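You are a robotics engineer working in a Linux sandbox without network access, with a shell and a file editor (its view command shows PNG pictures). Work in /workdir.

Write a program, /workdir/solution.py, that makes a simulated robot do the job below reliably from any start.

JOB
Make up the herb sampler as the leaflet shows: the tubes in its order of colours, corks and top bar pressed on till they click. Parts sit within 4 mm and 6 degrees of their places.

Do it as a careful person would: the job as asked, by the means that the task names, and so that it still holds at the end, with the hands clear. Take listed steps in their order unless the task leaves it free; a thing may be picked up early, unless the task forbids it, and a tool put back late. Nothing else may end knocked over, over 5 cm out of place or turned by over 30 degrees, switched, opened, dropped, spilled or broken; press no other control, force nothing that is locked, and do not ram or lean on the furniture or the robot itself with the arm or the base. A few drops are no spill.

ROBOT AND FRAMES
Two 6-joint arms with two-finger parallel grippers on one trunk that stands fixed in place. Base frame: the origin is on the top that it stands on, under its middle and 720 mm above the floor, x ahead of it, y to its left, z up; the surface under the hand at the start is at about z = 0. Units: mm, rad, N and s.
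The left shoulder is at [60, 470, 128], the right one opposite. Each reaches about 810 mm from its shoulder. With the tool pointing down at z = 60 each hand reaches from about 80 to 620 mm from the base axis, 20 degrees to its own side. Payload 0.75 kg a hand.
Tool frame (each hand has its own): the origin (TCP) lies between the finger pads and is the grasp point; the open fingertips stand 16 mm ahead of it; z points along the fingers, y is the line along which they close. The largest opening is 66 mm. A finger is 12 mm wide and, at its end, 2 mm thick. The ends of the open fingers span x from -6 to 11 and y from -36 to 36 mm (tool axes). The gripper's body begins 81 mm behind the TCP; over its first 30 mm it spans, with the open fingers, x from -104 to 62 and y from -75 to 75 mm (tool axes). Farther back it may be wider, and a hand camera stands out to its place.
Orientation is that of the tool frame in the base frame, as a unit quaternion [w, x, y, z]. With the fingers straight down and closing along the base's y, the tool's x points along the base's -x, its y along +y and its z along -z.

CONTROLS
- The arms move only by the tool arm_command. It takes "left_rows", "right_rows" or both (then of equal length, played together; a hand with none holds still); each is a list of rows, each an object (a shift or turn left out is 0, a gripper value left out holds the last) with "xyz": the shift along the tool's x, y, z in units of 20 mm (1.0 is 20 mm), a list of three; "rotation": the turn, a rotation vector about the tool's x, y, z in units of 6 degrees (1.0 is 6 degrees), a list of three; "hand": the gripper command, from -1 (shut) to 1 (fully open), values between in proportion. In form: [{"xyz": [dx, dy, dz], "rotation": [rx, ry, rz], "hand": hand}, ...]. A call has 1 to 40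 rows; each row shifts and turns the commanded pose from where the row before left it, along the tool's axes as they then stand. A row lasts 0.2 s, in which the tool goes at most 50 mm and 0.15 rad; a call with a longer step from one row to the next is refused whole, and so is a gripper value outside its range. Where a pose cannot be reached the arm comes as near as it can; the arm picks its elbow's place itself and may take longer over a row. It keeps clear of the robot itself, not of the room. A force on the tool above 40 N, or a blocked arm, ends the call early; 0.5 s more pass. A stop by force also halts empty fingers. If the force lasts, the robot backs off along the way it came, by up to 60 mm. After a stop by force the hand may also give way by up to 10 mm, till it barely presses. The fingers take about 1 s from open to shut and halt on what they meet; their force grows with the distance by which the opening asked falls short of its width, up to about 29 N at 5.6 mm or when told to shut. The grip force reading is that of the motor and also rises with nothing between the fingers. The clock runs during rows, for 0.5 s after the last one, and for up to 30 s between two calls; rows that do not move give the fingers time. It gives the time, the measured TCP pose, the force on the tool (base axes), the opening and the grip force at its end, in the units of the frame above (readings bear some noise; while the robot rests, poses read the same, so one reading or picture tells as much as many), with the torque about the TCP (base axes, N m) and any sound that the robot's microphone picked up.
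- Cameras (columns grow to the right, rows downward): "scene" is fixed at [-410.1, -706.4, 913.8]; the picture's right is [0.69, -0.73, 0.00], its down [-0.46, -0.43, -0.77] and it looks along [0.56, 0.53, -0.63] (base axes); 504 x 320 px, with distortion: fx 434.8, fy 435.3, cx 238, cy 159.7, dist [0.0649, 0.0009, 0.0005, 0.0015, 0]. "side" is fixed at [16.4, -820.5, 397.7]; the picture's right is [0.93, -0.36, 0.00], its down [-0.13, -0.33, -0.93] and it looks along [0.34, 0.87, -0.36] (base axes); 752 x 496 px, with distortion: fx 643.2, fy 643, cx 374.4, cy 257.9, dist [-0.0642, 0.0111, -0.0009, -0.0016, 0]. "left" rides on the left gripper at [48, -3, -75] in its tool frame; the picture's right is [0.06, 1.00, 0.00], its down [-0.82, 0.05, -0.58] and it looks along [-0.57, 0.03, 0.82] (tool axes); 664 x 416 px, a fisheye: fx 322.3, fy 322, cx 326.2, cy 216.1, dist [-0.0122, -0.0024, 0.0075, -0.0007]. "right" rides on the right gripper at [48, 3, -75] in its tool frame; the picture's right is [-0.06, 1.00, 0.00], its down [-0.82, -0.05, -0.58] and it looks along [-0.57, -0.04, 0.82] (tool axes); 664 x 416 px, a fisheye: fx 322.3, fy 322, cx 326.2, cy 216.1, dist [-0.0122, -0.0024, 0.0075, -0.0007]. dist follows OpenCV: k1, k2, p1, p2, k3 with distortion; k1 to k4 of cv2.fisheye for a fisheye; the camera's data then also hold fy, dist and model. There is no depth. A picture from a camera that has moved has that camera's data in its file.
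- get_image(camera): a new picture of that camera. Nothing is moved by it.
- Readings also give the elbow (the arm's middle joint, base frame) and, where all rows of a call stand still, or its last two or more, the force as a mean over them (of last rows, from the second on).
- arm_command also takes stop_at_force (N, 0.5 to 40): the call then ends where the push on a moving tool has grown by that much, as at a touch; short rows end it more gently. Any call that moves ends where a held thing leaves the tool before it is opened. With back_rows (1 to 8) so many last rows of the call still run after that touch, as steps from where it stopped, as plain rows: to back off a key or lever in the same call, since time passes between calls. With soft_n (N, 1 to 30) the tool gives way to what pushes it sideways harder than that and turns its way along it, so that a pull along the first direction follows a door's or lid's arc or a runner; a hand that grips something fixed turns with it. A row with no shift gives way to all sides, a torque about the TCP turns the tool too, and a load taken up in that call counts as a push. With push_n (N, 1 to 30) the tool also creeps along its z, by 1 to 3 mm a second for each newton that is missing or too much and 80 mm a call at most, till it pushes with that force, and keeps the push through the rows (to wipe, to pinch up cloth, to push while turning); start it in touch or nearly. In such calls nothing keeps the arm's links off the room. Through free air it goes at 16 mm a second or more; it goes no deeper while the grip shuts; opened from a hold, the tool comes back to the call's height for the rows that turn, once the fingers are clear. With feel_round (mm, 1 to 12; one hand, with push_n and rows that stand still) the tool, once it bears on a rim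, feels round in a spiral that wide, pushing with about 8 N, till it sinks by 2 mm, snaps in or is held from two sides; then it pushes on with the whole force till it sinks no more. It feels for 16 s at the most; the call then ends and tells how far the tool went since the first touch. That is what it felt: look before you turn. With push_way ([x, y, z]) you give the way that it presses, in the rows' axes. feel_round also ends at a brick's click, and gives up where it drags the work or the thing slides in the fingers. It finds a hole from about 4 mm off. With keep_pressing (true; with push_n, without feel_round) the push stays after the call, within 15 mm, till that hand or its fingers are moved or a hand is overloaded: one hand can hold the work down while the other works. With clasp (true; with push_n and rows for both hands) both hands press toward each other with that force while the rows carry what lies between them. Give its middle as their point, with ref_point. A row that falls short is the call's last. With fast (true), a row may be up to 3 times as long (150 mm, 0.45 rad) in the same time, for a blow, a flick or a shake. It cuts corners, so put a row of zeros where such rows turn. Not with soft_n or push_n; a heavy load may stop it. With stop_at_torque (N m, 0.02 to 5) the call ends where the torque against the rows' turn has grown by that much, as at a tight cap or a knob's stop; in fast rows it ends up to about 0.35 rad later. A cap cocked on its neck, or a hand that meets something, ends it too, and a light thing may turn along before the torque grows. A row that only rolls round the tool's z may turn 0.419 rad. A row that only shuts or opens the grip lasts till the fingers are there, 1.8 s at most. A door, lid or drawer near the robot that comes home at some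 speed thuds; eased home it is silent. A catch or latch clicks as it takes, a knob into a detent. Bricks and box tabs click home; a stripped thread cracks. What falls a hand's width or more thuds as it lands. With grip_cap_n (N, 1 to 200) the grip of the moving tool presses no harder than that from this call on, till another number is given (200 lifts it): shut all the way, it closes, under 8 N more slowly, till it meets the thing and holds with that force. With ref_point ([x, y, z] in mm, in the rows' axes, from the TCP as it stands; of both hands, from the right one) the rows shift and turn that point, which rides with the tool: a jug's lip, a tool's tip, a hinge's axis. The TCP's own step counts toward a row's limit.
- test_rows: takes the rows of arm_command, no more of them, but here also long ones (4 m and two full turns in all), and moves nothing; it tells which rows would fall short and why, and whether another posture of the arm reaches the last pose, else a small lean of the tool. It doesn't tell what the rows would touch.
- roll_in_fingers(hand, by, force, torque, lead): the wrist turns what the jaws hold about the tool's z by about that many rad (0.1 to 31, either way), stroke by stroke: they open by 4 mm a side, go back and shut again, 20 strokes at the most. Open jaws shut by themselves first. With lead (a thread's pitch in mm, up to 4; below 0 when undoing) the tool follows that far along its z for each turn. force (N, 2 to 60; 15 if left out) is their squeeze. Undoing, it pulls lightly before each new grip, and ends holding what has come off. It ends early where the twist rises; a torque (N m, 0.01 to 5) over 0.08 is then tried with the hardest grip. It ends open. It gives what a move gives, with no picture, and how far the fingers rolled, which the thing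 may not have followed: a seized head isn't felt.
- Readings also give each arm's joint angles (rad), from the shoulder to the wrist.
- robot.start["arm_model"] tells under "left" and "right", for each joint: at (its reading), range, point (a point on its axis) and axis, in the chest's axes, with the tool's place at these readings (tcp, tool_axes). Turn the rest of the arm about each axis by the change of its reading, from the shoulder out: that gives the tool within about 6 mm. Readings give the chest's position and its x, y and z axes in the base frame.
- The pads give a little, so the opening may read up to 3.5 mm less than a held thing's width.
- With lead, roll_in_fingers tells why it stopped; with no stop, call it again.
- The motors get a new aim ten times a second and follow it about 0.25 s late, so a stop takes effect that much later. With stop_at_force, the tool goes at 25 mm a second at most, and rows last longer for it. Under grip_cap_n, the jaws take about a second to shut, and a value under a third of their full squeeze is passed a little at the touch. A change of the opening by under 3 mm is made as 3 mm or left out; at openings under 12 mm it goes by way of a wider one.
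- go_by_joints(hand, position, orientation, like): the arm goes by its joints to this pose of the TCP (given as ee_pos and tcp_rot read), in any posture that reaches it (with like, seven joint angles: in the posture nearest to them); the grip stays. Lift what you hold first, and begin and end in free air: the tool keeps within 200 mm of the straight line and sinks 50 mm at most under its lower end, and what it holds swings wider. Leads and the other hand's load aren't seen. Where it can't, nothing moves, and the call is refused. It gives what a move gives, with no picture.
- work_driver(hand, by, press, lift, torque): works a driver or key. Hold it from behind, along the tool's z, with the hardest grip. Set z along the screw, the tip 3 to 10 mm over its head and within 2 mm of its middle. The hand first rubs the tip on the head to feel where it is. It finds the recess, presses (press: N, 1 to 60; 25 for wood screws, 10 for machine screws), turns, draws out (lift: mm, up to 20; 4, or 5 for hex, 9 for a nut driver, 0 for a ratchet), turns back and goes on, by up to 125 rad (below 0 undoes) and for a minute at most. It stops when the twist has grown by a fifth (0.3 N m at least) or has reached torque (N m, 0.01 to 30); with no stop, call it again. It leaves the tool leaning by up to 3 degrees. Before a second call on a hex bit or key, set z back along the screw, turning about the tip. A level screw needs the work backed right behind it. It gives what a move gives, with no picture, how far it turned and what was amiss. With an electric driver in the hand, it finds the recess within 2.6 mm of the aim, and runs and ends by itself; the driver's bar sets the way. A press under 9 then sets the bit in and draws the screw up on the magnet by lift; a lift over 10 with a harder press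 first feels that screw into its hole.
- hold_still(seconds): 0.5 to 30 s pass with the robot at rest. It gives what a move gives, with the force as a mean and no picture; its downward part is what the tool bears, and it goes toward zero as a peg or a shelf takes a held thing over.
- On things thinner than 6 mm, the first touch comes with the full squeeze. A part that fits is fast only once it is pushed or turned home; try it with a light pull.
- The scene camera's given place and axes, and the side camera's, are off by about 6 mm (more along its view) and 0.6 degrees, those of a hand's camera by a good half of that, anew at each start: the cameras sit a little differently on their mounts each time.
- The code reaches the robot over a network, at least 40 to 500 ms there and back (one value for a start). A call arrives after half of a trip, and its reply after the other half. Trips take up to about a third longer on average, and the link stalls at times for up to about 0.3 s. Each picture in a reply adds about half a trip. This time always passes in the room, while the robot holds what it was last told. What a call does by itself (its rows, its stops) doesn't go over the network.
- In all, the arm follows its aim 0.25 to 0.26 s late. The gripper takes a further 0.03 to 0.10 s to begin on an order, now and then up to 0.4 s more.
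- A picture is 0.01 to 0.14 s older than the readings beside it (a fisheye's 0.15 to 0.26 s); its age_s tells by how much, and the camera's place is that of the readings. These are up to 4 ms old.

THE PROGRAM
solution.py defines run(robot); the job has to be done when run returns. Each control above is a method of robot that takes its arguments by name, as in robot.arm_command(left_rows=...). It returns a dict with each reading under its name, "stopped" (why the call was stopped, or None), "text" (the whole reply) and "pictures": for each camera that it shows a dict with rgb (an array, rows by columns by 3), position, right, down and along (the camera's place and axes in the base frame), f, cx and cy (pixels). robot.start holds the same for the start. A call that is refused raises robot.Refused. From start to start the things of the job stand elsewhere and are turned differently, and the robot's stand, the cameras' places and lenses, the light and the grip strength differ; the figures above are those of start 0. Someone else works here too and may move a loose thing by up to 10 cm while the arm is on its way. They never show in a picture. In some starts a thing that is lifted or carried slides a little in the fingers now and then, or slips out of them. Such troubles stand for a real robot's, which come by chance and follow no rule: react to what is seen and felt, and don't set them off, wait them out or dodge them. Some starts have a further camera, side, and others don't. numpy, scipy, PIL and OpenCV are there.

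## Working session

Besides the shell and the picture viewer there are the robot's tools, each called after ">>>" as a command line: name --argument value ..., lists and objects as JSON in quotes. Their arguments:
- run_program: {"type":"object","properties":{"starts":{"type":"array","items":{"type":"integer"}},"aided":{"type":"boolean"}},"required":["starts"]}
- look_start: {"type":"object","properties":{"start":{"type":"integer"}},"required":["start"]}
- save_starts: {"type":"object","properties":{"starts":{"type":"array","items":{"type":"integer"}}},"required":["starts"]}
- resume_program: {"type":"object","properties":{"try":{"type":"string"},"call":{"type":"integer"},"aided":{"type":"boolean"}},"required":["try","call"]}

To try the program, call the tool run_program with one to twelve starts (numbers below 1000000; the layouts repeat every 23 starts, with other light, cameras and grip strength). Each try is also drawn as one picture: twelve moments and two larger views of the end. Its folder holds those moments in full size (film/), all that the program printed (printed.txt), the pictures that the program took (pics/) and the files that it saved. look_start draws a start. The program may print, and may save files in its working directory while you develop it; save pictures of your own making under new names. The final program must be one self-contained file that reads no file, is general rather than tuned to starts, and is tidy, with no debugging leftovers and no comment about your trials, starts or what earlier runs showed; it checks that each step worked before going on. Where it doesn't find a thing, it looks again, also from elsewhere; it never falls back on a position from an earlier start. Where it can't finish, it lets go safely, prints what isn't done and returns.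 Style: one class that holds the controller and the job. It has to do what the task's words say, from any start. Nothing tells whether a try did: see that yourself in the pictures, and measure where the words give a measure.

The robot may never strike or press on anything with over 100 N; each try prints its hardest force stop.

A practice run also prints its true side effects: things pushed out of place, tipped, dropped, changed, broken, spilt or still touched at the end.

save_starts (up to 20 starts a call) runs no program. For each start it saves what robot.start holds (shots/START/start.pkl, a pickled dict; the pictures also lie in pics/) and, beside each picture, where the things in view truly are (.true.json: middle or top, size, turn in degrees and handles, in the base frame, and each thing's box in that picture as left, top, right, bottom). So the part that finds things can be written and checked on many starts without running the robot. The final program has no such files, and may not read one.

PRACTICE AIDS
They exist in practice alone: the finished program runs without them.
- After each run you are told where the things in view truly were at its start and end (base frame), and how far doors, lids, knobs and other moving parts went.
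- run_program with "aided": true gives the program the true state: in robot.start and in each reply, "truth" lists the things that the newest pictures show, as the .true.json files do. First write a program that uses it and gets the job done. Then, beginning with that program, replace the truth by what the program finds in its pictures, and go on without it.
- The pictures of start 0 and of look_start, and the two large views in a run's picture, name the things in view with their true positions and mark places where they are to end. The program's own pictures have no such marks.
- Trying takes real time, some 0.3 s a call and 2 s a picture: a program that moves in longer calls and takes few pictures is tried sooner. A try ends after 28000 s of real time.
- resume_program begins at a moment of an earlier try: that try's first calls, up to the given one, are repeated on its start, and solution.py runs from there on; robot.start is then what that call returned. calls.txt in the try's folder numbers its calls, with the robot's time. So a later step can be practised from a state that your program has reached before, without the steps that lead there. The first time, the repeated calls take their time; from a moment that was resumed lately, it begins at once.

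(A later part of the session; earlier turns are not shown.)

```bash
cd /workdir/dev; sed -n 780,1225p ../solution.py
```

```text
    # ------------------------------------------------------------ seeing

    def mount(self, arm):
        step = self.state[arm.mounting].reshape(2, 3) @ arm.mount[:3, :3].T
        return nudge(arm.mount, step.ravel())

    def look(self, arm):
        """A picture from the arm's camera, taken at rest."""
        self.call(self.robot.hold_still, seconds=0.5)
        picture = self.robot.get_image(camera=arm.name)["pictures"][arm.name]
        if arm.mount is None:
            axes = Rotation.from_matrix(np.c_[picture["right"], picture["down"], picture["along"]])
            arm.mount = inverse(self.read_pose(arm)) @ make_pose(picture["position"], axes.as_matrix())
        return self.make_view(arm, picture)

    def make_view(self, arm, picture):
        lens = SimpleNamespace(centre=np.array([picture["cx"], picture["cy"]]),
                               focal=np.array([picture["f"], picture["fy"]]),
                               bend=np.r_[picture["dist"][3::-1], 1.0])
        rgb = np.asarray(picture["rgb"], np.float32)
        view = SimpleNamespace(arm=arm, lens=lens, q=self.joints(arm) - self.state[arm.offsets],
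                               opening=self.opening(arm), rgb=rgb)
        view.smooth = cv2.GaussianBlur(np.sqrt(rgb / 255), (0, 0), 0.7)
        view.grain = max(0.008, 3.0 * float(np.median(abs(np.diff(view.smooth, axis=1)))))
        self.place(view)
        self.mask_fingers(view)
        self.balance(view)
        return view

    def balance(self, view):
        """Adds hue, saturation and lightness, measured against the grey of the table."""
        arm, soft = view.arm, cv2.GaussianBlur(view.rgb, (0, 0), 1.0) + 6
        spots = np.log(soft[::3, ::3][view.clear[::3, ::3] > 0])
        spots = spots[spots.sum(1) > np.percentile(spots.sum(1), 30)]
        casts, grey = spots - spots.mean(1, keepdims=True), np.full(3, 5.0) if arm.grey is None else arm.grey
        for radius in (0.25, 0.16, 0.08, 0.05) if arm.grey is None else (0.07, 0.05):
            near = spots[np.linalg.norm(casts - (grey - grey.mean()), axis=1) < radius]
            grey = np.median(near, axis=0) if len(near) > 200 else grey
        arm.grey = grey if arm.grey is None else arm.grey
        red, green, blue = (soft / np.exp(grey)).astype(np.float32).transpose(2, 0, 1)
        view.light = np.maximum(np.maximum(red, green), blue)
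        view.colour = np.dstack([red - (green + blue) / 2, 0.866 * (green - blue)]) / view.light[..., None]
        view.hue = np.degrees(np.arctan2(view.colour[..., 1], view.colour[..., 0]))
        view.saturation, view.glare = np.linalg.norm(view.colour, axis=2), soft[..., 0] > 250

    def place(self, view):
        """Sets where the picture was taken from, by the present calibration."""
        view.tool, view.jacobian = forward(view.arm, view.q + self.state[view.arm.offsets])
        view.pose = view.tool @ self.mount(view.arm)

    def mask_fingers(self, view):
        height, width = view.rgb.shape[:2]
        rows, columns = np.mgrid[:height, :width]
        clear = np.hypot(columns - view.lens.centre[0], rows - view.lens.centre[1]) < 1.02 * view.lens.focal[0]
        clear = clear.astype(np.float32)
        for side in (1, -1):
            corners = (FINGER_BORDER + (0, view.opening / 2, 0)) * (1, side, 1)
            points = np.vstack([line(a, b, 8)[:, :3] for a, b in zip(corners, corners[1:])])
            pixels = pixels_of(view, apply(view.tool, points))
            pixels = np.vstack([pixels, (pixels[-1, 0], 2 * height), (pixels[0, 0], 2 * height)])
            cv2.fillPoly(clear, [pixels.round().astype(np.int32)], 0)
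        clear[[0, -1]] = clear[:, [0, -1]] = 0
        view.clear = cv2.erode(clear, np.ones((7, 7), np.uint8))

    def learn(self, view, guess, found, link, extra):
        """Updates the calibration from a fit whose step from `guess` is link @ state + noise."""
        prior = link @ self.doubt @ link.T + extra
        gain = self.doubt @ link.T @ np.linalg.inv(prior)
        self.state = self.state + gain @ gap(found.pose, guess)
        self.place(view)
        return self.doubt - gain @ (prior - found.doubt) @ gain.T

    def link(self, view, guess, rides=False):
        """How a thing at `guess` would seem to move for an error in each calibrated value."""
        link = np.zeros((6, len(self.state)))
        link[:, view.arm.mounting] = -lever(view.pose[:3, 3], guess[:3, 3]) @ np.kron(np.eye(2), view.pose[:3, :3])
        if not rides:
            link[:, view.arm.offsets] = -lever(view.tool[:3, 3], guess[:3, 3]) @ view.jacobian
        return link

    def calibrate_mount(self, views):
        """Finds how the camera sits on the hand, from the edges of the fingers, which stay put in all pictures."""
        view = SimpleNamespace(**vars(views[-1]))
        view.smooth, view.clear = np.mean([each.smooth for each in views], axis=0), np.ones_like(view.clear)
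        self.place(view)
        outline = finger_outline(view.opening)
        slopes = np.sort([np.linalg.norm(np.gradient(each.smooth, axis=(0, 1)), axis=(0, 3)) for each in views], 0)
        lasting = cv2.GaussianBlur(np.minimum(slopes[1], 0.03), (0, 0), 1.5)
        weights = np.concatenate([np.full(count, 1 / count) for *_, count in FINGER_EDGES * 2])
        shifts = np.mgrid[-10:11, -10:11, -18:19:1.5].reshape(3, -1).T
        pixels = project(view.lens, in_picture(view, view.tool, outline)[0] - shifts[:, None])
        shift = shifts[(sample(lasting, pixels) @ weights).argmax()]
        link, extra = self.link(view, view.tool, rides=True), spread(0.3, 0.1, 0.3, 0.002, 0.002, 0.002)
        found = fit(view, lambda eye: outline, view.tool, link @ self.doubt @ link.T + extra,
                    (4, 3, 2), start=shifted(view.tool, -view.pose[:3, :3] @ shift), noise=0.5)
        if found.share > 0.88:
            self.doubt = self.learn(view, view.tool, found, link, extra)
            for each in views:
                self.place(each)
                self.mask_fingers(each)
        return found.share > 0.88

    def stand(self):
        """The stand's pose; its x points to the robot's left."""
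        return level_pose(*self.state[24:26], 0, self.state[26])

    def rods(self):
        """What may hide parts of the stand: the things in it, and those in the hands."""
        things = [(arm.load.kind, self.pose(arm) @ arm.load.held) for arm in self.arms if arm.load]
        things += self.fitted()
        return [(*apply(pose, kind.balls[[0, -1], :3] * (1, 0, 1)), kind.shadow) for kind, pose in things]

    def fitted(self):
        """Kind and pose of each part that has been put in its place."""
        return [(place.kind, self.stand() @ place.seat) for place in self.places if place.filled]

    def expect_stand(self, view):
        """How errors in the calibrated values would seem to move the stand, and the covariance of that."""
        self.place(view)
        link = self.link(view, self.stand())
        link[[0, 1, 5], 24:] = np.eye(3)
        return link, link @ self.doubt @ link.T + STAND_PLAY

    def track_stand(self, view, tries=3, start=None):
        """Fits the stand near where it is believed to be and learns from it; the fit, or None."""
        self.doubt[24:, 24:] += spread(0.3, 0.3, 0.001)
        before, rods = self.state.copy(), self.rods()
        for final in (False, True):
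            guess, (link, prior) = self.stand(), self.expect_stand(view)
            found = fit(view, stand_outline, guess, prior, (4, 3, 2), rods, start, noise=1.5)
            for attempt in range(0 if final else tries):
                if found.share > 0.8:
                    break
                near = nudge(guess, (attempt > 0) * self.random.normal(size=6) * (6, 6, 5, 0.03, 0.03, 0.02))
                other = fit(view, stand_outline, guess, prior, (14, 10, 7, 4, 3, 2), rods, near, noise=1.5)
                found = other if other.hits > found.hits else found
            expected = np.linalg.norm(gap(found.pose, guess) * [1, 1, 1, 150, 150, 150]) < 4
            if found.share < 0.62 or found.hits < (15 if expected and not final else 40):
                self.state = before
                self.place(view)
                return None
            seen = inverse(view.pose) @ found.pose
            doubt = self.learn(view, guess, found, link, STAND_PLAY)
            start = view.pose @ seen
            if final or expected:
                self.doubt = doubt
                return found

    def teak(self, view):
        """+1 where the picture shows the colour of teak, -1 where it does not, 0 where hidden."""
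        teak = (view.hue > 13) & (view.hue < 33 + 12 * view.glare) & (view.saturation > 0.28) & (view.light > 0.4)
        return (2 * teak.astype(np.float32) - 1) * view.clear

    def free_stand(self, pose):
        """Takes the stand to be somewhere about this pose, whatever was known of it."""
        self.state[24:] = *pose[:2, 3], self.state[26] + wrapped(2 * (heading(pose[:3, 0]) - self.state[26])) / 2
        self.doubt[24:], self.doubt[:, 24:] = 0, 0
        self.doubt[24:, 24:] = spread(30, 30, 0.2)

    def find_stand(self, view):
        """Searches the whole picture for the stand, which may have been moved; the fit, or None."""
        self.place(view)
        points, pixels = top_view(view, STAND_TOP, *TABLE, 4)
        (length, width), rim = STAND_HALF, 14
        patches = [(0, 0, length + rim, width + rim, -0.7), (0, 0, length, width, 1), (0, 0, 120, 10, 0)]
        score, index, yaw = best_placing(sample(self.teak(view), pixels), patches, np.radians(np.arange(0, 180, 3)), 4)
        before = self.state.copy(), self.doubt.copy()
        for near in [level_pose(*points[index][:2], 0, yaw)] * int(score > 0.25) + [self.stand()]:
            self.free_stand(near)
            found = self.track_stand(view, 25)
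            seen = inverse(view.pose) @ self.stand()
            self.state, self.doubt = (part.copy() for part in before)
            _, prior = self.expect_stand(view)
            if found and found.share > 0.7 and found.hits > 70:
                step = gap(view.pose @ seen, self.stand())
                if step @ np.linalg.solve(prior, step) > 30:
                    self.free_stand(view.pose @ seen)
                return self.track_stand(view, 0, view.pose @ seen)
        return None

    # ------------------------------------------------------------ finding the loose parts

    def search(self, view, shape, guess, prior, tries, rods=(), enough=0.85):
        """The best of several fits that start at random within the prior."""
        best = fit(view, shape, guess, prior, (5, 3, 2), rods)
        for step in self.random.multivariate_normal(np.zeros(6), prior, tries):
            if best.share > enough:
                break
            other = fit(view, shape, guess, prior, (9, 6, 4, 3, 2), rods, nudge(guess, 0.7 * step))
            best = other if other.hits > best.hits else best
        return best

    def off_the_stand(self, view):
        """1 where the picture shows neither the fingers nor the stand and what it holds."""
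        free = view.clear.copy()
        for pose, half, rounding in self.stand_solids():
            corners = np.mgrid[-1:2:2, -1:2:2, -1:2:2].reshape(3, -1).T * (half + (rounding + 2, rounding + 2, 1))
            for piece in np.linspace(-0.8, 0.8, 5):
                points = corners * (0.2, 1, 1) + (piece * corners[-1, 0], 0, 0)
                pixels = np.clip(pixels_of(view, apply(pose, points)), -2000, 2000).astype(np.int32)
                cv2.fillConvexPoly(free, cv2.convexHull(pixels), 0)
        return free

    def stand_solids(self):
        stand = self.stand()
        solids = [(stand @ level_pose(0, 0, STAND_TOP / 2), np.r_[STAND_HALF, STAND_TOP / 2], 0.0)]
        solids += [(stand @ level_pose(x, 0, PEG_TOP / 2), PEG_TOP / 2 * UP, POST_RADIUS) for x in (-POST_X, POST_X)]
        return solids + [solid_of(*part) for part in self.fitted()]

    def sleeve_colour(self, view, feet, axis=UP, across=(-8, 0, 8), heights=(49, 64, 79)):
        """The colours on the near side of the sleeves of tubes with their feet at these points."""
        side = unit(np.cross(axis, view.pose[:3, 3] - feet))
        near = np.cross(side, axis)
        spots = [feet + z * axis + y * side + np.sqrt(max(0, SLEEVE_RADIUS ** 2 - y * y)) * near
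                 for z in heights for y in across]
        return np.array([sample(view.colour * view.free[..., None], pixels_of(view, spot)) for spot in spots])

    def tube_colour(self, view, pose):
        colours = self.sleeve_colour(view, pose[None, :3, 3], pose[:3, 2])[:, 0]
        return np.median(colours[colours.any(1)], axis=0) if colours.any() else np.zeros(2)

    def find_tubes(self, view):
        """The upright tubes that this picture shows outside the stand."""
        view.free = self.off_the_stand(view)
        feet = top_view(view, TRAY_FLOOR, *TABLE, 3)[0]
        inside = self.sleeve_colour(view, feet)
        hue = unit(inside.mean(0))
        around = self.sleeve_colour(view, feet, across=(-18, 18), heights=(64,))
        herb = sample(view.colour, pixels_of(view, feet + HERB_TOP * UP))
        score = np.sort((inside * hue).sum(-1), 0)[2:7].mean(0)
        score = np.minimum(score, 0.6 * score + (herb * hue).sum(-1)) - np.maximum((around * hue).sum(-1), 0).mean(0)
        score *= np.linalg.norm(feet - view.pose[:3, 3], axis=2) < 480
        tubes = []
        for index in peaks(cv2.GaussianBlur(score, (0, 0), 0.8), 7, 0.1, 16):
            found = self.search(view, tube_outline, make_pose(feet[index]),
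                                spread(5, 5, 4, 0.01, 0.01, 0.001), 8, self.rods())
            colour = self.tube_colour(view, found.pose)
            if found.share > 0.74 and found.hits > 30 and np.linalg.norm(colour) > 0.18:
                tubes.append(SimpleNamespace(kind=TUBE, colour=colour, **vars(found)))
        for place in self.places:
            if place.kind is TUBE and not place.filled and not self.candidates(place):
                tubes += self.find_stray(view, place.colour)
        return tubes

    def showing(self, view, colour, width=16):
        """How strongly each pixel shows a colour, give or take so many degrees of hue."""
        off = np.degrees(wrapped(np.radians(view.hue) - heading(colour)))
        return (np.clip(view.saturation, 0, 0.6) * np.exp(-(off / width) ** 4)).astype(np.float32)

    def find_stray(self, view, colour):
        """The tube of this colour, if the picture shows it, however it has come to rest."""
        sleeve, herb = (cv2.GaussianBlur(np.minimum(4 * self.showing(view, colour, width), 1) * view.clear, (0, 0), 1)
                        for width in (16, 50))

        def agreement(poses):
            feet, axes = np.transpose([pose[:3, [3, 2]] for pose in poses], (2, 0, 1))
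            side, score = unit(np.cross(axes, view.pose[:3, 3] - feet)), 0
            for weight, shows, heights, across in ((0.6, sleeve, (49, 64, 79), (-8, 0, 8)),
                                                   (0.4, herb, (10, 22, 34, 90), (-6, 6)),
                                                   (-0.5, sleeve, (28, 49, 79), (-18, 18)),
                                                   (-0.3, herb, (-16, 114), (-5, 5))):
                spots = np.array([feet + z * axes + y * side for z, y in product(heights, across)])
                score += weight * sample(shows, pixels_of(view, spots)).mean(0)
            score -= 0.08 * np.array([leaning(pose) for pose in poses])
            return score * (np.linalg.norm(feet - view.pose[:3, 3], axis=1) < 500)

        rests, poses, fits = [resting(TUBE, UP, *rest) for rest in TUBE_RESTS], [], []
        for index, z in product(peaks(cv2.GaussianBlur(sleeve, (0, 0), 7), 31, 0.4, 12), (20, 35, 50, 65, 80)):
            points = np.array([apply(rest, z * UP) for rest in rests])
            poses += map(shifted, rests, on_level(view, index[::-1], points[:, 2]) - points)
        for index in np.argsort(-agreement(poses))[:24] if poses else ():
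            guess = poses[index]
            sink, tip, least = (7, 0.12, 0.72) if leaning(guess) else (3, 0.02, 0.5)
            prior = play(guess, make_pose(middle_of(TUBE, guess)), 7, 7, sink, tip, tip, 0.1)
            found = self.search(view, tube_outline, guess, prior, 8, self.rods())
            found.score = agreement([found.pose])[0]
            fits += [found] if found.score > least and found.share > 0.82 and found.hits > 40 else []
        best = sorted(fits, key=lambda found: -found.score - found.share)[:1]
        return [SimpleNamespace(kind=TUBE, colour=colour, **vars(found)) for found in best]

    def cork_colour(self, view):
        """+1 where the picture shows the colour of cork, -1 where it does not, 0 where hidden."""
        pale = (abs(view.hue - 40) < 12) & (view.saturation > 0.2) & (view.saturation < 0.6) & (view.light > 0.5)
        glaring = view.glare & (abs(view.hue - 50) < 20) & (view.saturation > 0.06)
        return (2 * (pale | glaring).astype(np.float32) - 1) * self.off_the_stand(view)

    def fit_cork(self, view, spot, doubt):
        """Tries every way in which a cork can rest near `spot`, and returns the best fit."""
        def best_of(tilts, tip, widths):
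            fits = []
            for tilt in tilts:
                lying = 0 < tilt < 3
                for toward in np.radians(np.arange(0, 360, 20) if lying else np.zeros(5)):
                    guess = resting(CORK, spot, TRAY_FLOOR / 2, tilt, toward)
                    middle = make_pose(middle_of(CORK, guess))
                    prior = play(guess, middle, doubt, doubt, 4, tip, tip, 0.3 * lying + 0.001)
                    start = shifted(guess, self.random.normal(size=3) * (0 if lying else 2))
                    fits.append(fit(view, cork_outline, guess, prior, widths, self.rods(), start))
            return max(fits, key=merit)

        level = best_of(CORK_TILTS, 0.03, (7, 5, 3, 2))
        propped = best_of(CORK_PROPPED, 0.1, (12, 8, 5, 3, 2)) if 0.45 < level.share < 0.82 else level
        return propped if propped.share > max(0.8, level.share + 0.1) and propped.hits > 1.1 * level.hits else level

    def find_corks(self, view):
        """The corks that this picture shows outside the stand."""
        points, pixels = top_view(view, 15, *TABLE, 2)
        radius = np.hypot(*np.mgrid[-12:13, -12:13]) * 2
        disc, rim = radius < 9.5, abs(radius - 22) < 2
        score = cv2.filter2D(sample(self.cork_colour(view), pixels), -1, disc / disc.sum() - rim / rim.sum())
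        corks = []
        score *= np.linalg.norm(points - view.pose[:3, 3], axis=2) < 420
        score *= distance_to(points + 25 * UP, [*self.fixtures.values()]) > 10
        for index in peaks(cv2.GaussianBlur(score, (0, 0), 1.5), 11, 1.1, 10):
            found = self.fit_cork(view, points[index], 3)
            if found.share > 0.76 and found.hits > 30:
                corks.append(SimpleNamespace(kind=CORK, **vars(found)))
        return corks

    def find_bars(self, view):
        """The top bar, if this picture shows it on the table."""
        points, pixels = top_view(view, BAR_HEIGHT, *TABLE, 3)
        (length, width), rim = BAR_HALF, 18
        patches = [(0, 0, length + 24, width + rim, -0.8), (0, 0, length + 3, width + 7, 0),
                   (0, 0, length, width - 3, 1)]
        score, index, yaw = best_placing(sample(self.teak(view) * self.off_the_stand(view), pixels), patches,
                                         np.radians(np.arange(0, 180, 2)), 3)
        found = self.search(view, bar_outline, level_pose(*points[index][:2], 0, yaw),
                            spread(8, 8, 1, 0.004, 0.004, 0.04), 15, self.rods())
        sure = score > 0.7 and found.share > 0.75 and found.hits > 50
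        return [SimpleNamespace(kind=BAR, **vars(found))] if sure else []

    def plate_side(self, view):
        """+1 or -1 for the side, along the stand's y, that bears the label plate; 0 if that is unclear."""
        side = np.sign(apply(inverse(self.stand()), view.pose[:3, 3])[1])
        face = apply(self.stand(), [(x, side * STAND_HALF[1], z) for x in range(-90, 91, 6) for z in (17, 21, 25)])
        pixels, outward = pixels_of(view, face), side * self.stand()[:3, 1]
        seen = (sample(view.clear, pixels) > 0.9) & (unit(view.pose[:3, 3] - face) @ outward > 0.25)
        teak = np.mean(sample(self.teak(view), pixels[seen])) if seen.sum() > 40 else 0
        return -side * np.sign(teak) * (abs(teak) > 0.4)

    def read_leaflet(self, view, tubes):
        """The tubes in the order of the leaflet's finished picture, from its left; None if unseen."""
        maps, spots, free = [], [], self.off_the_stand(view)
        for tube in tubes:
            shows = cv2.GaussianBlur(self.showing(view, tube.colour) * free, (0, 0), 2.0)
            maps.append(cv2.dilate(shows, np.ones((3, 3))))
            spots += [index[::-1] for index in peaks(cv2.GaussianBlur(shows, (0, 0), 2.5), 11, 0.12, 25)]
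        best, order = 0.24, None
        for ends in product(*(on_level(view, np.reshape(spots, (-1, 2)), z) for z in LEAFLET_ROW[:, 2])):
            if 70 < np.linalg.norm(ends[0] - ends[1]) < 105 and unit(ends[0] - ends[1])[1] > 0.7:
                row = pixels_of(view, np.linspace(*ends, 6))
                table = np.transpose([sample(shows, row) for shows in maps])
                match = linear_sum_assignment(np.log(table + 0.01), maximize=True)
                score = (table[match].min() + table[match].mean()) / 2
                if table[match].min() > 0.12 and score > best:
                    best, order, found = score, [tubes[k] for k in match[1]], np.array(ends)
        if order:
            axes = turn((heading(found[0] - found[1]) - heading(LEAFLET_ROW[0] - LEAFLET_ROW[1])) * UP)
            sheet = make_pose((found - LEAFLET_ROW @ axes.T).mean(0), axes @ turn((0, -LEAFLET_SLOPE, 0)))
            half = np.array([LEAFLET_LENGTH / 2, LEAFLET_WIDTH / 2, 30])
            self.fixtures["leaflet"] = sheet @ make_pose(half * (1, 0, -1)), half, 0.0
        return order

    def note_block(self, tubes):
        """The tubes stand in a block, along its length."""
        feet = np.array([tube.pose[:2, 3] for tube in tubes])
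        yaw = heading(np.linalg.svd(feet - feet.mean(0))[2][0])
        self.fixtures["block"] = level_pose(*feet.mean(0), BLOCK_HALF[2], yaw), BLOCK_HALF, 0.0

    def note(self, view, kind):
        """Adds the parts of this kind that the picture shows to those known."""
        finder = self.find_tubes if kind is TUBE else self.find_corks if kind is CORK else self.find_bars
        for part in sorted(finder(view), key=lambda part: part.share):
            same = [known for known in self.loose(kind) if kind is BAR
                    or np.linalg.norm(middle_of(kind, known.pose) - middle_of(kind, part.pose)) < 22
                    or kind is TUBE and hue_gap(known.colour, part.colour) < 0.14]
            self.forget(*same)
            self.parts.append(part)
            across = apply(part.pose, kind.balls[:, :3])[:, 1]
            self.span = min(self.span[0], across.min() - 40), max(self.span[1], across.max() + 40)

    def loose(self, kind):
        return [part for part in self.parts if part.kind is kind]

    def forget(self, *parts):
        self.parts = [known for known in self.parts if all(known is not part for part in parts)]

    def locate(self, view, part):
        """Measures a part anew from close by; False if it is not there."""
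        kind, middle = part.kind, middle_of(part.kind, part.pose)
        slide = 2.5 if lean_of(view.tool) > 0.5 else 5
        if self.long_way(part) is None:
            tip, yaw = 0.012, 0.001
        elif kind is BAR:
            tip, yaw = 0.012, 0.04
        else:
            tip, yaw = slide ** 2 / 600, slide / 35
        tip *= 2.5 if kind is TUBE and leaning(part.pose) else 1
        prior = play(part.pose, make_pose(middle), slide, slide, 0.8 * slide, tip, tip, yaw)
        found = self.search(view, kind.outline, part.pose, prior, 30, self.rods())
        if kind is CORK and found.share < 0.85 and slide > 3:
            found = max(found, self.fit_cork(view, middle, slide), key=merit)
        if found.share < 0.7 or found.hits < 25:
            return False
        part.pose = found.pose
        return True

    def measure(self, view, place):
        """The pose of the part that the picture shows in a place of the stand, or None."""
        kind, seat, view.free = place.kind, self.stand() @ place.seat, view.clear
        for slide, tip, tries in ((1.5, 0.025, 15), (4, 0.25 if kind is CORK else 0.08, 40)):
            found = self.search(view, kind.outline, seat, spread(slide, slide, slide + 1.5, tip, tip, 0.01), tries)
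            near = np.linalg.norm(middle_of(kind, found.pose) - middle_of(kind, seat)) < 15
            if near and found.share > (0.81 if kind is CORK else 0.73) and found.hits > 28:
                if kind is not TUBE or self.belongs(self.tube_colour(view, found.pose)) is place:
                    return found.pose
        return None

    def belongs(self, colour):
        """The place for a tube of this colour; None for a colour that is too faint."""
        places = [place for place in self.places if place.kind is TUBE and np.linalg.norm(colour) > 0.18]
        return min(places, key=lambda place: hue_gap(colour, place.colour), default=None)

    def check_load(self, view, arm):
        """Measures how a part sits in the arm's fingers; False if it is not seen there.

        The other hand's camera is only trusted with what the holding hand's own sees badly. A tilted
        cork has much the outline of a straight one, so that is only considered after a setback.
        """
        part, tool, best = arm.load, self.pose(arm), None
        guess, pads = tool @ part.held, tool @ make_pose(PAD)
        side, yaw = (0.6, 0.015) if view.arm is arm else (0.15, 0.0005)
        changes = [(1.5, 0.03, 0.0), (6, 0.035, 0.58)]
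        changes += [(6, 0.15, 0.75)] if part.kind is not CORK or self.setbacks else []
        for slide, swing, least in changes:
            prior = play(guess, pads, slide, side, 1.3 * slide, 0.015, swing, yaw)
            found = self.search(view, part.kind.outline, guess, prior, int(4 * slide), enough=0.75)
            best = found if best is None or found.hits > 1.25 * best.hits and found.share > least else best
            if best.share > 0.78:
                break
        if best.share > 0.55:
            part.held = inverse(tool) @ best.pose
        return best.share > 0.55
```

```bash
cd /workdir/dev; sed -n 1225,1560p ../solution.py
```

```text
    # ------------------------------------------------------------ planning

    def other(self, arm):
        return self.right if arm is self.left else self.left

    def solids(self, without=None):
        """All that stands on the table, and the clutter that there may be beyond the outermost parts."""
        solids = [(level_pose(*POLE[0], 0), 900 * UP, POLE[1]), *self.fixtures.values(), *self.stand_solids()]
        solids += [(level_pose(400, y + side * 500, 0), np.array([500, 500, CLUTTER_HEIGHT]), 0.0)
                   for y, side in zip(self.span, (-1, 1))]
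        return solids + [solid_of(part.kind, part.pose) for part in self.parts if part is not without]

    def route(self, arm, start, goal, balls, solids, thorough=False):
        """The corners of the shortest of some ways over and in front of things that keeps clear; or None."""
        ends, front = np.array([start[:3, 3], goal[:3, 3]]), self.stand()[:3, 1]
        tight = room([start, goal], balls, solids, BODY_MARGIN) - 1.5

        def clear(corners, margin):
            poses = np.array([pose for leg in zip(corners, corners[1:]) for pose in trace(arm, *leg, 9, False)])
            need = np.minimum(margin, (tight + 0.1 * np.linalg.norm(poses[:, None, :3, 3] - ends, axis=2)).min(1))
            return (room(poses, balls, solids, BODY_MARGIN) > need).all() and follow(arm, poses, reserve=0.25)

        def ways_out(pose, margin, chance):
            home = unit((arm.points[1] - pose[:3, 3]) * (1, 1, 0))
            ways = [[pose] + [shifted(pose, up * UP)] * (up > 0) + [shifted(pose, up * UP + out)] * int(out.any())
                    for up, out in product((0, 40, 90, 140), (0 * front, 70 * front, 130 * front, 90 * home + 30 * UP))]
            for way in self.random.choice(len(ways), chance):
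                step = self.random.normal((0, 0, 60, 0, 0, 0), (70, 70, 50, 0.3, 0.3, 0.6))
                corners = ways[way][:self.random.integers(1, 3)]
                ways.append(corners + [nudge(corners[-1], step)])
            return [way for way in ways if len(way) == 1 or clear(way, margin)]

        def length(pair):
            way = pair[0] + pair[1][::-1]
            return sum(np.linalg.norm(gap(*leg)[:3]) + 25 for leg in zip(way, way[1:]))

        if clear([start, goal], 15):
            return [goal]
        for margin, chance in ((15, 0), (10, 0), (6, 0), (6, 150))[:4 if thorough else 3]:
            pairs = product(ways_out(start, margin, chance), ways_out(goal, margin, chance))
            for out, into in sorted(pairs, key=length)[:600]:
                if clear([out[-1], into[-1]], margin):
                    return out[1:] + into[::-1]
        return None

    def travel(self, arm, goal, opening=None):
        """Goes to a pose without touching anything, with the hand or with what it holds."""
        balls, load = hand_balls(max(self.opening(arm), opening or 0)), arm.load
        if load:
            balls = np.vstack([balls, np.c_[apply(load.held, load.kind.balls[:, :3]), load.kind.balls[:, 3]]])
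        beside, its_load = self.pose(self.other(arm)), self.other(arm).load
        solids = self.solids() + [(beside @ make_pose((-20, 0, -115)), np.array([85, 76, 130]), 0.0)]
        solids += [solid_of(its_load.kind, beside @ its_load.held)] if its_load else []
        here, aside = self.pose(arm), shifted(lookout(arm, PARKING), 20 * UP)
        for thorough, stops in product((False, True), ([goal], [aside, goal])):
            if room(stops, balls, solids, 0).min() > 1 and follow(arm, [goal], reserve=0.25):
                legs = [self.route(arm, *leg, balls, solids, thorough) for leg in zip([here, aside], stops)]
                if all(legs):
                    return self.move(arm, *chain(*legs), opening=opening)
        raise NoWay(f"the {arm.name} arm finds no free way to {goal[:3, 3].round()}")

    def choose(self, arm, tools, opening, solids, rise, steepest, leeway=0):
        """Cost and index of the best tool pose that can be reached, left along the tool and risen from.

        With a leeway of 1 it goes a little further than a plan may. After setbacks chance has a say,
        so that the same thing is not tried again and again.
        """
        chains = [[tool, backed(tool, 25), backed(tool, 50), shifted(tool, rise * UP)] for tool in tools]
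        fair = [k for k, tool in enumerate(tools) if abs(lean_of(tool)) < steepest + 0.08 * leeway
                and abs(twist(arm, tool)) < 1.9 + 0.15 * leeway
                and max(stretch(arm, pose) for pose in chains[k]) < WRIST_REACH - 10 + 6 * leeway]
        spaces = room([chains[k] for k in fair], hand_balls(opening), solids, self.margin).min(1) if fair else ()
        options = []
        for k, space in zip(fair, spaces):
            tool, risen = chains[k][0], chains[k][-1]
            cost = ((lean_of(tool) - 0.2) / 0.25) ** 2 + (twist(arm, tool) / 0.8) ** 2 + 60 * abs(tool[2, 1])
            cost += max(0, 12 - space) ** 2 / 6 + max(0, stretch(arm, risen) - 550) / 20
            options += [(cost + self.random.uniform(0, 2 * self.setbacks), k)] if space > 2.5 - 1.5 * leeway else []
        for cost, k in sorted(options):
            if follow(arm, chains[k], reserve=0.35 - 0.05 * leeway):
                return cost, k
        return None

    def grip(self, part, facing, lean, roll=0.0):
        """The tool pose that takes hold of a part, and how the part then sits in the tool."""
        point, axes = apply(part.pose, part.kind.grip * UP), tool_axes(facing, lean)
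        point -= (point - middle_of(part.kind, part.pose)) @ axes[:, 1] * axes[:, 1]
        tips = hand_balls(0)[:2]
        floor = TRAY_FLOOR if part.kind is CORK and tilt_of(part.pose) < 2.6 else 2.0
        point[2] = max(point[2], floor - ((tips[:, :3] - PAD) @ axes[2] - tips[:, 3]).min() + 14 * abs(roll))
        held = inverse(make_pose(point - axes @ PAD, axes)) @ part.pose
        if part.kind is not BAR:
            held = held @ level_pose(0, 0, 0, heading(held[1, :3]) - np.pi / 2)
        axes = tool_axes(facing, lean, roll)
        return make_pose(point - axes @ PAD, axes), held

    def long_way(self, part):
        """The heading across which a part has to be gripped; None if any will do."""
        axis = part.pose[:3, 0 if part.kind is BAR else 2]
        return heading(axis) if abs(axis[2]) < 0.98 else None

    def plan(self, part, targets, rise, steepest, solids):
        """The best arm and grip with which to take a part to one of the target poses, or None."""
        plans, kind, along = [], part.kind, self.long_way(part)
        for arm, lean in product(self.arms, LEANS):
            if along is None:
                groups = [heading(part.pose[:3, 3] - arm.points[1]) + np.radians(np.arange(-90, 91, 15))]
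            else:
                groups = along + np.radians((0, 180, 90, 270) if kind is CORK else (0, 180))[:, None]
            for facings in groups:
                ways = list(product(facings, [lean], [0.0] if along is None else ROLLS))
                tools, helds = zip(*(self.grip(part, *way) for way in ways))
                end = self.choose(arm, [target @ inverse(helds[0]) for target in targets],
                                  kind.width + LET_GO, solids, rise, steepest)
                start = end and self.choose(arm, tools, kind.width + TAKE, solids, LIFT, STEEPEST)
                if start:
                    way = ways[start[1]]
                    plans.append(SimpleNamespace(cost=start[0] + end[0], arm=arm, way=way, stops=(
                        backed(tools[start[1]], 50), shifted(targets[end[1]] @ inverse(helds[0]), rise * UP))))
        for plan in sorted(plans, key=lambda plan: plan.cost)[:4]:
            parked, balls = lookout(plan.arm, PARKING), hand_balls(kind.width)
            if all(self.route(plan.arm, parked, stop, balls, solids) for stop in plan.stops):
                return plan
        return None

    def free_spots(self, without=None):
        """Places on the table with room around them, those near the robot and between the arms first.

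        The edge of the board would tip a part, so its surroundings are a last resort.
        """
        grid = np.mgrid[170:396:15, -330:331:30, 10:11].reshape(3, -1).T.astype(float)
        grid = grid[(distance_to(grid, self.solids(without)) > 48) & ((grid[:, 0] < 300) | (abs(grid[:, 1]) < 100))]
        grid = grid[distance_to(grid, self.board if self.margin else []) > 32]
        ranks = np.linalg.norm(grid - (220, -20, 0), axis=1) + 300 * (grid[:, 0] > 250)
        spots = []
        for spot in grid[np.argsort(ranks + self.random.uniform(0, 30 * self.setbacks, len(grid)))]:
            spots += [spot] if all(np.linalg.norm(spot - taken) > 55 for taken in spots) else []
        return spots

    def plan_stopover(self, part, targets):
        """A plan to set a tube or cork down so that it can go on from there, and the poses to set it in.

        It is stood up, best where the hand for its place can get it. Failing that, it is first laid
        the handy way round.
        """
        def plan_from(pose, *ends):
            return self.plan(SimpleNamespace(kind=kind, pose=pose), *ends, solids)

        kind, upright, spots, options = part.kind, tilt_of(part.pose) < 0.5, self.free_spots(part), []
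        stands, solids = [spins(resting(kind, spot, 0)) for spot in spots], self.solids(part)
        for standing in stands:
            plan = self.plan(part, standing, LIFT, STEEPEST, solids)
            then = plan and plan_from(standing[0], targets, kind.rise, kind.steepest)
            if then or plan and not (upright and self.margin):
                options.append((plan.cost + (then.cost if then else 25), plan, standing))
            if then and options[-1][0] < 12:
                break
        for spot in spots[:0 if options or upright else 10]:
            for toward in np.radians(np.arange(0, 360, 45)):
                lying = spins(resting(kind, spot, 0, kind.lies, toward))
                if distance_to(apply(lying[0], kind.balls[:, :3]), solids).min() > 35:
                    plan = self.plan(part, lying, LIFT, STEEPEST, solids)
                    then = plan and plan_from(lying[0], list(chain(*stands[:8])), LIFT, STEEPEST)
                    options += [(plan.cost + then.cost, plan, lying)] if then else []
            if len(options) > 3:
                break
        return min(options, key=lambda option: option[0], default=(0, None, None))[1:]

    def plan_bar(self, bar, pose):
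        """A plan to put the top bar on from this pose, with all the tubes and corks in the stand; or None."""
        *others, seat = [self.stand() @ place.seat for place in self.places]
        solids = self.solids(bar) + [solid_of(place.kind, other) for place, other in zip(self.places, others)]
        return self.plan(SimpleNamespace(kind=BAR, pose=pose), spins(seat, BAR.turns), BAR.rise, BAR.steepest, solids)

    def plan_shift(self, bar):
        """A plan to lay the top bar where it can be put on from, and the poses to lay it in."""
        solids, options = self.solids(bar), []
        spots = np.mgrid[160:491:15, -120:181:50, 0:1].reshape(3, -1).T
        for spot in sorted(spots, key=lambda spot: np.linalg.norm(spot - bar.pose[:3, 3])):
            poses = spins(level_pose(*spot, heading(bar.pose[:3, 0])), BAR.turns)
            if len(options) < 6 and distance_to(apply(poses[0], BAR.balls[:, :3]), solids).min() > 22:
                plan = self.plan(bar, poses, LIFT, STEEPEST, solids)
                then = plan and self.plan_bar(bar, poses[0])
                options += [(plan.cost + then.cost, plan, poses)] if then else []
        return min(options, key=lambda option: option[0], default=(0, None, None))[1:]

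    # ------------------------------------------------------------ looking round

    def park(self, arm):
        if arm.side * self.pose(arm)[1, 3] < 300 or self.pose(arm)[2, 3] < 190:
            self.travel(arm, lookout(arm, PARKING))

    def views(self, arm, poses):
        """A picture from each of these poses that the hand can get to."""
        for pose in poses:
            self.park(self.other(arm))
            try:
                self.travel(arm, pose, None if arm.load else FULL_OPENING)
            except NoWay:
                continue
            yield self.look(arm)

    def gazes(self, arm, point=None):
        """Poses that look at the stand, or at one point of it, from many sides."""
        return [gaze(arm, apply(self.stand(), (arm.side * x, 0, STAND_TOP) if point is None else point), *how)
                for x, *how in GAZES]

    def survey_stand(self):
        """Looks from here and there until the stand is found."""
        for arm in sorted(self.arms, key=lambda arm: bool(arm.load)):
            places = [lookout(arm, place) for place in STAND_VIEWS]
            for view in self.views(arm, places + (self.gazes(arm) if self.places else [])):
                if self.find_stand(view):
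                    self.stand_lost, self.stand_sure = False, True
                    return
        raise Trouble("the stand is not to be seen")

    def calibrate(self, arm):
        """Looks at the stand from several sides until one set of the arm's errors explains the pictures."""
        prior, views = (self.state.copy(), self.doubt.copy()), []
        for view in self.views(arm, self.gazes(arm)):
            views.append(view)
            for first in range(len(views)) if len(views) > 3 else ():
                if self.calibrate_mount(views) and self.find_stand(views[first]):
                    fits = [self.track_stand(each, 10) for each in views[first + 1:] + views[:first]]
                    if sum(bool(found) and found.share > 0.75 for found in fits) >= 3:
                        self.plate += sum(self.plate_side(each) for each in views)
                        return
                self.state, self.doubt = (part.copy() for part in prior)
        self.stand_lost = True
        raise Trouble(f"the {arm.name} camera does not make out the stand")

    def survey(self, kind, enough):
        """Looks for parts of a kind, first where one was lost, until there are enough."""
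        first = self.right if kind is CORK else self.left
        lookouts = [(arm, lookout(arm, place)) for arm, place in product((first, self.other(first)), TABLE_VIEWS)]
        if self.lost is not None:
            sighted = CAMERA + 320 * CLEAR_SIGHT
            lookouts.sort(key=lambda pair: np.linalg.norm(apply(pair[1], sighted)[:2] - self.lost[:2]))
        for arm, pose in lookouts:
            for view in self.views(arm, [] if enough() else [pose]):
                self.note(view, kind)
        self.lost = None

    def survey_plate(self):
        """Learns which side of the stand is its front."""
        for arm in self.arms:
            for view in self.views(arm, (pose for pose in self.gazes(arm) if abs(self.plate) < 3)):
                self.plate += self.plate_side(view) if self.track_stand(view) else 0
        if not self.plate:
            raise Trouble("the stand's label plate is not to be seen")

    def survey_leaflet(self):
        """Finds the tubes, reads their order, and lists the places to fill in the order of the steps."""
        self.survey(TUBE, lambda: len(self.loose(TUBE)) >= 6)
        tubes = sorted(self.loose(TUBE), key=lambda tube: -tube.share)[:6]
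        if len(tubes) < 6:
            raise Trouble(f"only {len(tubes)} tubes are to be seen")
        self.note_block(tubes)
        for view in chain(*(self.views(arm, [lookout(arm, place) for place in LEAFLET_VIEWS]) for arm in self.arms)):
            self.note(view, BAR)
            order = self.read_leaflet(view, tubes)
            if order:
                break
        else:
            raise Trouble("the leaflet cannot be read")
        holes = HOLES if self.plate < 0 else HOLES[::-1]
        row = [make_place(TUBE, f"tube {k + 1}", holes[k], HOLE_FLOOR, order[k].colour) for k in range(6)]
        for step in (row[:3], row[3:]):
            self.places += sorted(step, key=lambda place: place.seat[0, 3])
        for x in HOLES[[2, 1, 0, 3, 4, 5]]:
            self.places.append(make_place(CORK, f"cork {list(holes).index(x) + 1}", x, CORK_SEAT))
        self.places.append(make_place(BAR, "top bar", 0, POST_TOP))

    def all_found(self, kind):
        return len(self.loose(kind)) >= sum(place.kind is kind and not place.filled for place in self.places)

    def observe(self, arm):
        """Measures the stand and the held part in one picture."""
        view, before = self.look(arm), self.stand()
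        if not (self.track_stand(view) or self.stand_sure):
            self.stand_lost = True
            raise Trouble("the stand is not where it was")
        if np.linalg.norm(gap(self.stand(), before) * [1, 1, 1, 150, 150, 150]) > 12:
            raise Trouble("the stand has moved")
        if arm.load:
            self.check_load(view, arm)
        return view

    def inspect(self, place):
        """Looks at a place from up to four sides; the pose of its part there, or None if it is empty."""
        point, misses = middle_of(place.kind, place.seat), 0
        arms = sorted(self.arms, key=lambda arm: np.linalg.norm(self.pose(arm)[:3, 3] - apply(self.stand(), point)))
        for view in chain([self.look(arms[0])], *(self.views(arm, self.gazes(arm, point)) for arm in arms)):
            tracked, pose = self.track_stand(view), self.measure(view, place)
            misses += bool(tracked)
            if pose is not None or misses == 4:
                return pose
        self.stand_lost = True
        raise Trouble(f"the place of {place.name} is not to be seen")

    # ------------------------------------------------------------ handling

    def over_stand(self, point):
        return (abs(apply(inverse(self.stand()), point)[:2]) < STAND_HALF).all()

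    def confirm(self, view, part):
        """Measures a part from close by, and calls for a new plan if it has moved or has gone from the table."""
        kind, before = part.kind, part.pose
        if not self.locate(view, part) and before[2, 3] < CORK_SEAT - 10:
            self.forget(part)
            self.note(view, kind)
            self.lost = before[:3, 3]
            raise Trouble(f"the {kind.name} is not where it was")
        if (np.linalg.norm(middle_of(kind, part.pose) - middle_of(kind, before)) > 10
                or np.linalg.norm((part.pose - before)[:3, 0 if kind is BAR else 2]) > 0.2):
            raise Trouble(f"the {kind.name} has moved")

    def take(self, part, plan):
        """Has a close look at a part, and picks it up."""
        arm, kind, (facing, lean, roll) = plan.arm, part.kind, plan.way
        middle, along, self.recent = middle_of(kind, part.pose), self.long_way(part), part
        ahead = heading(middle - arm.points[1])
        # A hand that leans far sees badly, so it first looks from above.
        above = [gaze(arm, middle, arm.side * np.degrees(way), 10, distance) for distance, way
                 in product((160, 220), (facing, ahead + wrapped(facing - ahead) / 2, ahead)) if lean > 0.5]
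        view = next(self.views(arm, above), None)
        if view:
            self.confirm(view, part)
        self.park(self.other(arm))
        self.travel(arm, backed(self.grip(part, *plan.way)[0], 50), kind.width + TAKE)
        (self.locate if view else self.confirm)(self.look(arm), part)
        facing += 0 if along is None else wrapped(self.long_way(part) - along)
        tool, held = self.grip(part, facing, lean, roll)
        self.move(arm, backed(tool, 30), tool, speed=14)
```

```bash
cd /workdir/dev; sed -n 1560,1860p ../solution.py
```

```text
        self.move(arm, backed(tool, 30), tool, speed=14)
        self.settle(arm, PAD, tool, 1.5)
        part.held = shifted(held, apply(inverse(self.pose(arm)), tool[:3, 3]) * (1, 0, 1))
        self.set_opening(arm, 0)
        part.width = self.opening(arm)
        if not -5.5 < part.width - kind.width < 3.5:
            self.lost = middle
            self.forget(part)
            self.set_opening(arm, kind.width + TAKE)
            self.move(arm, backed(tool, 50), speed=14, free=False)
            raise Trouble(f"the fingers missed the {kind.name}")
        self.forget(part)
        arm.load = part
        self.move(arm, shifted(tool, LIFT * UP), speed=10, free=False)

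    def carry(self, arm, targets, rise, steepest):
        """Brings the held part to `rise` over the best of the target poses; which that is, or None."""
        tools, opening = [target @ inverse(arm.load.held) for target in targets], arm.load.kind.width + LET_GO
        self.park(self.other(arm))
        left = list(range(len(tools)))
        for _ in range(6):
            choice = self.choose(arm, [tools[k] for k in left], opening, self.solids(), rise, steepest, leeway=1)
            if choice is None:
                break
            index = left.pop(choice[1])
            try:
                self.travel(arm, shifted(tools[index], rise * UP))
                return index
            except NoWay:
                continue
        return None

    def release(self, arm):
        self.move(arm, self.pose(arm), free=False)
        self.set_opening(arm, self.opening(arm) + LET_GO)
        arm.load = None

    def withdraw(self, arm):
        self.move(arm, backed(self.pose(arm), 50), speed=12, free=False)

    def set_down(self, arm, poses):
        """Sets the held part on the table, in one of these poses. A cork may be a little tilted from it."""
        part = arm.load
        for tilt in (0, 0.1, -0.1) if part.kind is CORK else (0,):
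            ends = [pose @ make_pose(rotation=turn((0, tilt, 0))) for pose in poses]
            index = self.carry(arm, ends, LIFT, STEEPEST)
            if index is not None:
                break
        else:
            raise NoWay(f"the {part.kind.name} cannot be set down")
        self.check_load(self.look(arm), arm)
        self.move(arm, shifted(ends[index], 7 * UP) @ inverse(part.held), speed=12)
        self.lower(arm, 24)
        self.release(arm)
        part.pose = poses[index]
        self.parts.append(part)
        self.withdraw(arm)

    def put_aside(self, arm):
        """Gets rid of the held part: a cork goes to a free spot, the others go back where they were."""
        part, self.setbacks = arm.load, self.setbacks + 1
        poses = spins(part.pose, part.kind.turns)
        if part.kind is CORK:
            rests = [(0, 0), *product([CORK.lies], np.radians(np.arange(0, 360, 45)))]
            poses = [pose for spot, rest in product(self.free_spots()[:6], rests)
                     for pose in spins(resting(CORK, spot, 0, *rest))]
        self.set_down(arm, poses)

    def empty_hands(self):
        for arm in self.arms:
            if arm.load:
                self.put_aside(arm)

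    def candidates(self, place):
        """The loose parts that would do for a place, the handiest first."""
        kind = place.kind
        parts = [part for part in self.loose(kind) if kind is not TUBE or self.belongs(part.colour) is place]
        return sorted(parts, key=lambda part: (part is not self.recent, tilt_of(part.pose) > 0.5, -part.pose[1, 3]))

    def fetch(self, place, targets):
        """Takes up a part for a place, or gets one a step nearer to that."""
        kind = place.kind
        self.survey(kind, lambda: self.candidates(place) and (self.lost is None or self.all_found(kind)))
        for self.margin, part in product((BODY_MARGIN, BODY_MARGIN / 2, 0), self.candidates(place)):
            plan, stopover = self.plan(part, targets, kind.rise, kind.steepest, self.solids(part)), None
            if plan is None:
                plan, stopover = self.plan_shift(part) if kind is BAR else self.plan_stopover(part, targets)
            if plan is None:
                continue
            # Once it is held, the top bar hides the stand from the hand that places it.
            for view in self.views(plan.arm, plan.stops[1:] if kind is BAR and not stopover else ()):
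                self.track_stand(view)
            self.take(part, plan)
            if stopover:
                self.set_down(plan.arm, stopover)
            return
        self.forget(*self.candidates(place))
        raise Trouble(f"no {kind.name} is to be had")

    def bring(self, place):
        """Brings a part over its place; returns the arm, and the part's pose to be in the stand's frame."""
        kind, seats = place.kind, spins(place.seat, place.kind.turns)
        for _ in range(8):
            targets = [self.stand() @ seat for seat in seats]
            arm = self.left if self.left.load else self.right
            if not arm.load:
                self.fetch(place, targets)
                continue
            index = self.carry(arm, targets, kind.rise, kind.steepest)
            if index is not None:
                return arm, seats[index]
            self.put_aside(arm)
        raise Trouble(f"no {kind.name} can be brought to its place")

    def over(self, arm, seat, height):
        """The tool pose that holds the load so high over its seat in the stand."""
        return self.stand() @ shifted(seat, height * UP) @ inverse(arm.load.held)

    def height_over(self, arm, seat):
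        return (self.pose(arm) @ arm.load.held)[2, 3] - seat[2, 3]

    def watch(self, arm):
        """The other hand measures the held top bar and the stand from the side."""
        watcher = self.other(arm)
        for x, y, z, facing, lean in BAR_VIEWS:
            axes = tool_axes(self.state[26] - np.pi / 2 + watcher.side * np.radians(facing), np.radians(lean))
            goal = make_pose(apply(self.stand(), (watcher.side * x, y, z)), axes)
            try:
                if np.linalg.norm(gap(goal, self.pose(watcher))) > 8:
                    self.travel(watcher, goal, FULL_OPENING)
            except NoWay:
                continue
            if self.check_load(self.observe(watcher), arm):
                return

    def line_up(self, arm, seat, height):
        """Measures stand and load close together, and holds the load so high over its seat."""
        bar, foot = arm.load.kind is BAR, arm.load.held[:3, 3]
        if bar:
            self.check_load(self.look(arm), arm)
        else:
            self.observe(arm)
        for _ in range(4):
            goal = self.over(arm, seat, height)
            self.move(arm, goal, speed=8)
            (self.watch if bar else self.observe)(arm)
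            if np.linalg.norm(apply(self.over(arm, seat, height) - goal, foot)) < 3.5:
                return

    def enter(self, arm, mouth):
        """Lets the held part sink in at a mouth, with a twist wherever it sticks; True if it went in."""
        kind, foot, goal = arm.load.kind, arm.load.held[:3, 3], -5
        self.settle(arm, foot, self.over(arm, mouth, 4), 0.6)
        for _ in range(6):
            self.ease(arm, foot, self.over(arm, mouth, goal))
            if self.height_over(arm, mouth) > max(goal + 2, -8):
                self.wring(arm, foot, kind.wring)
            height = self.height_over(arm, mouth)
            if height < -8:
                return True
            goal = height - 2 if height > -2.5 else max(height - 6, -11.5)
        return kind is CORK and height < -4.5

    def insert(self, arm, seat):
        """Puts the held part into its place, as far as it goes without force."""
        kind = arm.load.kind
        for offset in ((0, 0), (0, 0), (1.5, 0), (-1.5, 0), (0, 1.5), (0, -1.5)):
            self.line_up(arm, seat, kind.depth + 8)
            mouth = shifted(seat, (*offset, kind.depth))
            if self.enter(arm, mouth):
                if kind is TUBE:
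                    self.move(arm, self.over(arm, seat, -5), speed=5, free=False)
                if self.height_over(arm, seat) < 8:
                    return
            self.move(arm, self.over(arm, mouth, 14), speed=8, free=False)
            self.setbacks += 1
        if kind is CORK:
            self.put_aside(arm)
        raise Trouble(f"the {kind.name} does not go in")

    def thumb(self, place, proud):
        """Presses with shut fingertips on a part that stands so proud of its seat, until it clicks."""
        spot = apply(place.seat, (2 * place.kind.half[2] + proud) * UP)
        top, options = apply(self.stand(), spot), []
        for arm in self.arms:
            ahead = heading(top - arm.points[1])
            tools = [make_pose(top + 14 * UP - axes @ TIP, axes) for axes in
                     (tool_axes(ahead + twisted, lean) for twisted, lean in product((0, -0.4, 0.4), LEANS[5:10]))]
            choice = self.choose(arm, tools, 0, self.solids(), 10, 0.62)
            if choice:
                options.append((choice[0] + np.linalg.norm(self.pose(arm)[:3, 3] - top) / 80, arm, tools[choice[1]]))
        if not options:
            raise NoWay(f"no hand can press on {place.name}")
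        _, arm, tool = min(options, key=lambda option: option[0])
        self.park(self.other(arm))
        self.travel(arm, tool, 0)
        self.observe(arm)
        tool, floor = shifted(tool, apply(self.stand(), spot) - top), top[2] - proud - 4
        self.settle(arm, TIP, shifted(tool, -6 * UP), 1.2)
        self.ease(arm, TIP, shifted(tool, -15 * UP))
        place.presses += 1
        self.press(arm, TIP, floor)
        if not self.clicked and apply(self.pose(arm), TIP)[2] < floor:
            place.filled, self.lost = False, top
        self.move(arm, backed(tool, 10), speed=8, free=False)

    # ------------------------------------------------------------ the job

    def free_bar(self):
        """Shifts the top bar if it lies where it could not be put on from once the stand is full."""
        self.empty_hands()
        self.survey(BAR, lambda: self.all_found(BAR))
        self.margin = BODY_MARGIN / 2
        for bar in self.loose(BAR):
            plan, poses = (None, None) if self.plan_bar(bar, bar.pose) else self.plan_shift(bar)
            if plan:
                self.take(bar, plan)
                self.set_down(plan.arm, poses)

    def put(self, place):
        """Gets a part into a place and checks it. After a mishap this carries on from where things stand."""
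        kind = place.kind
        if not (place.filled or place.presses) and self.lost is not None and self.over_stand(self.lost):
            place.filled = self.inspect(place) is not None
        if not place.filled:
            arm, seat = self.bring(place)
            self.insert(arm, seat)
            self.release(arm)
            place.filled, place.presses = True, 0
            self.withdraw(arm)
        pose, seat, self.lost = self.inspect(place), self.stand() @ place.seat, None
        if pose is None:
            place.filled, self.lost = False, seat[:3, 3]
            raise Trouble(f"{place.name} is not in its place")
        off = np.linalg.norm(apply(pose - seat, kind.balls[:, :3]), axis=1).max()
        askew = tilt_of(pose) > 0.25 or off > (3.5 if place.presses > 1 else 8.5)
        if askew and (kind is not CORK or place.presses):
            place.filled, place.presses = False, 0
            self.recent = SimpleNamespace(kind=kind, pose=pose, colour=place.colour)
            self.parts.append(self.recent)
            raise Trouble(f"{place.name} sits askew")
        if kind is not TUBE and not self.clicked:
            self.thumb(place, max(0, (pose - seat)[2, 3] - 1))
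            if not self.clicked:
                raise Trouble(f"{place.name} does not click")
        place.done = True

    def recover(self):
        """Takes the arms in hand, as after a stop, and looks for the stand if that is needed."""
        for arm in self.arms:
            self.anchor(arm)
        if self.stand_lost:
            self.survey_stand()

    def persist(self, step, *arguments):
        """Does a step, and tries again when it goes wrong."""
        self.clicked, self.stand_sure, self.setbacks, self.margin = False, False, 0, BODY_MARGIN
        for attempt in range(12):
            try:
                if attempt:
                    self.recover()
                return step(*arguments)
            except Trouble as trouble:
                last, self.setbacks = trouble, self.setbacks + 1
        raise last

    def clear_away(self):
        """Sets down what the hands still hold and takes them out of the way."""
        self.empty_hands()
        for arm in self.arms:
            self.park(arm)

    def run(self):
        try:
            self.persist(self.recover)
            self.persist(self.calibrate, self.left)
            self.persist(self.calibrate, self.right)
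            self.persist(self.survey_plate)
            self.persist(self.survey_leaflet)
            for kind in (BAR, CORK):
                self.persist(self.survey, kind, lambda: self.all_found(kind))
            self.board = [solid_of(CORK, cork.pose) for cork in self.loose(CORK) if tilt_of(cork.pose) < 0.5]
            self.persist(self.free_bar)
            for place in self.places:
                self.persist(self.put, place)
        except Trouble as trouble:
            missing = ", ".join(place.name for place in self.places if not place.done) or "the whole sampler"
            print(f"Stopped, because {trouble}. Not done: {missing}.")
        try:
            self.persist(self.clear_away)
        except Trouble as trouble:
            print(f"The hands are not clear, because {trouble}.")


def run(robot):
    HerbSampler(robot).run()
```

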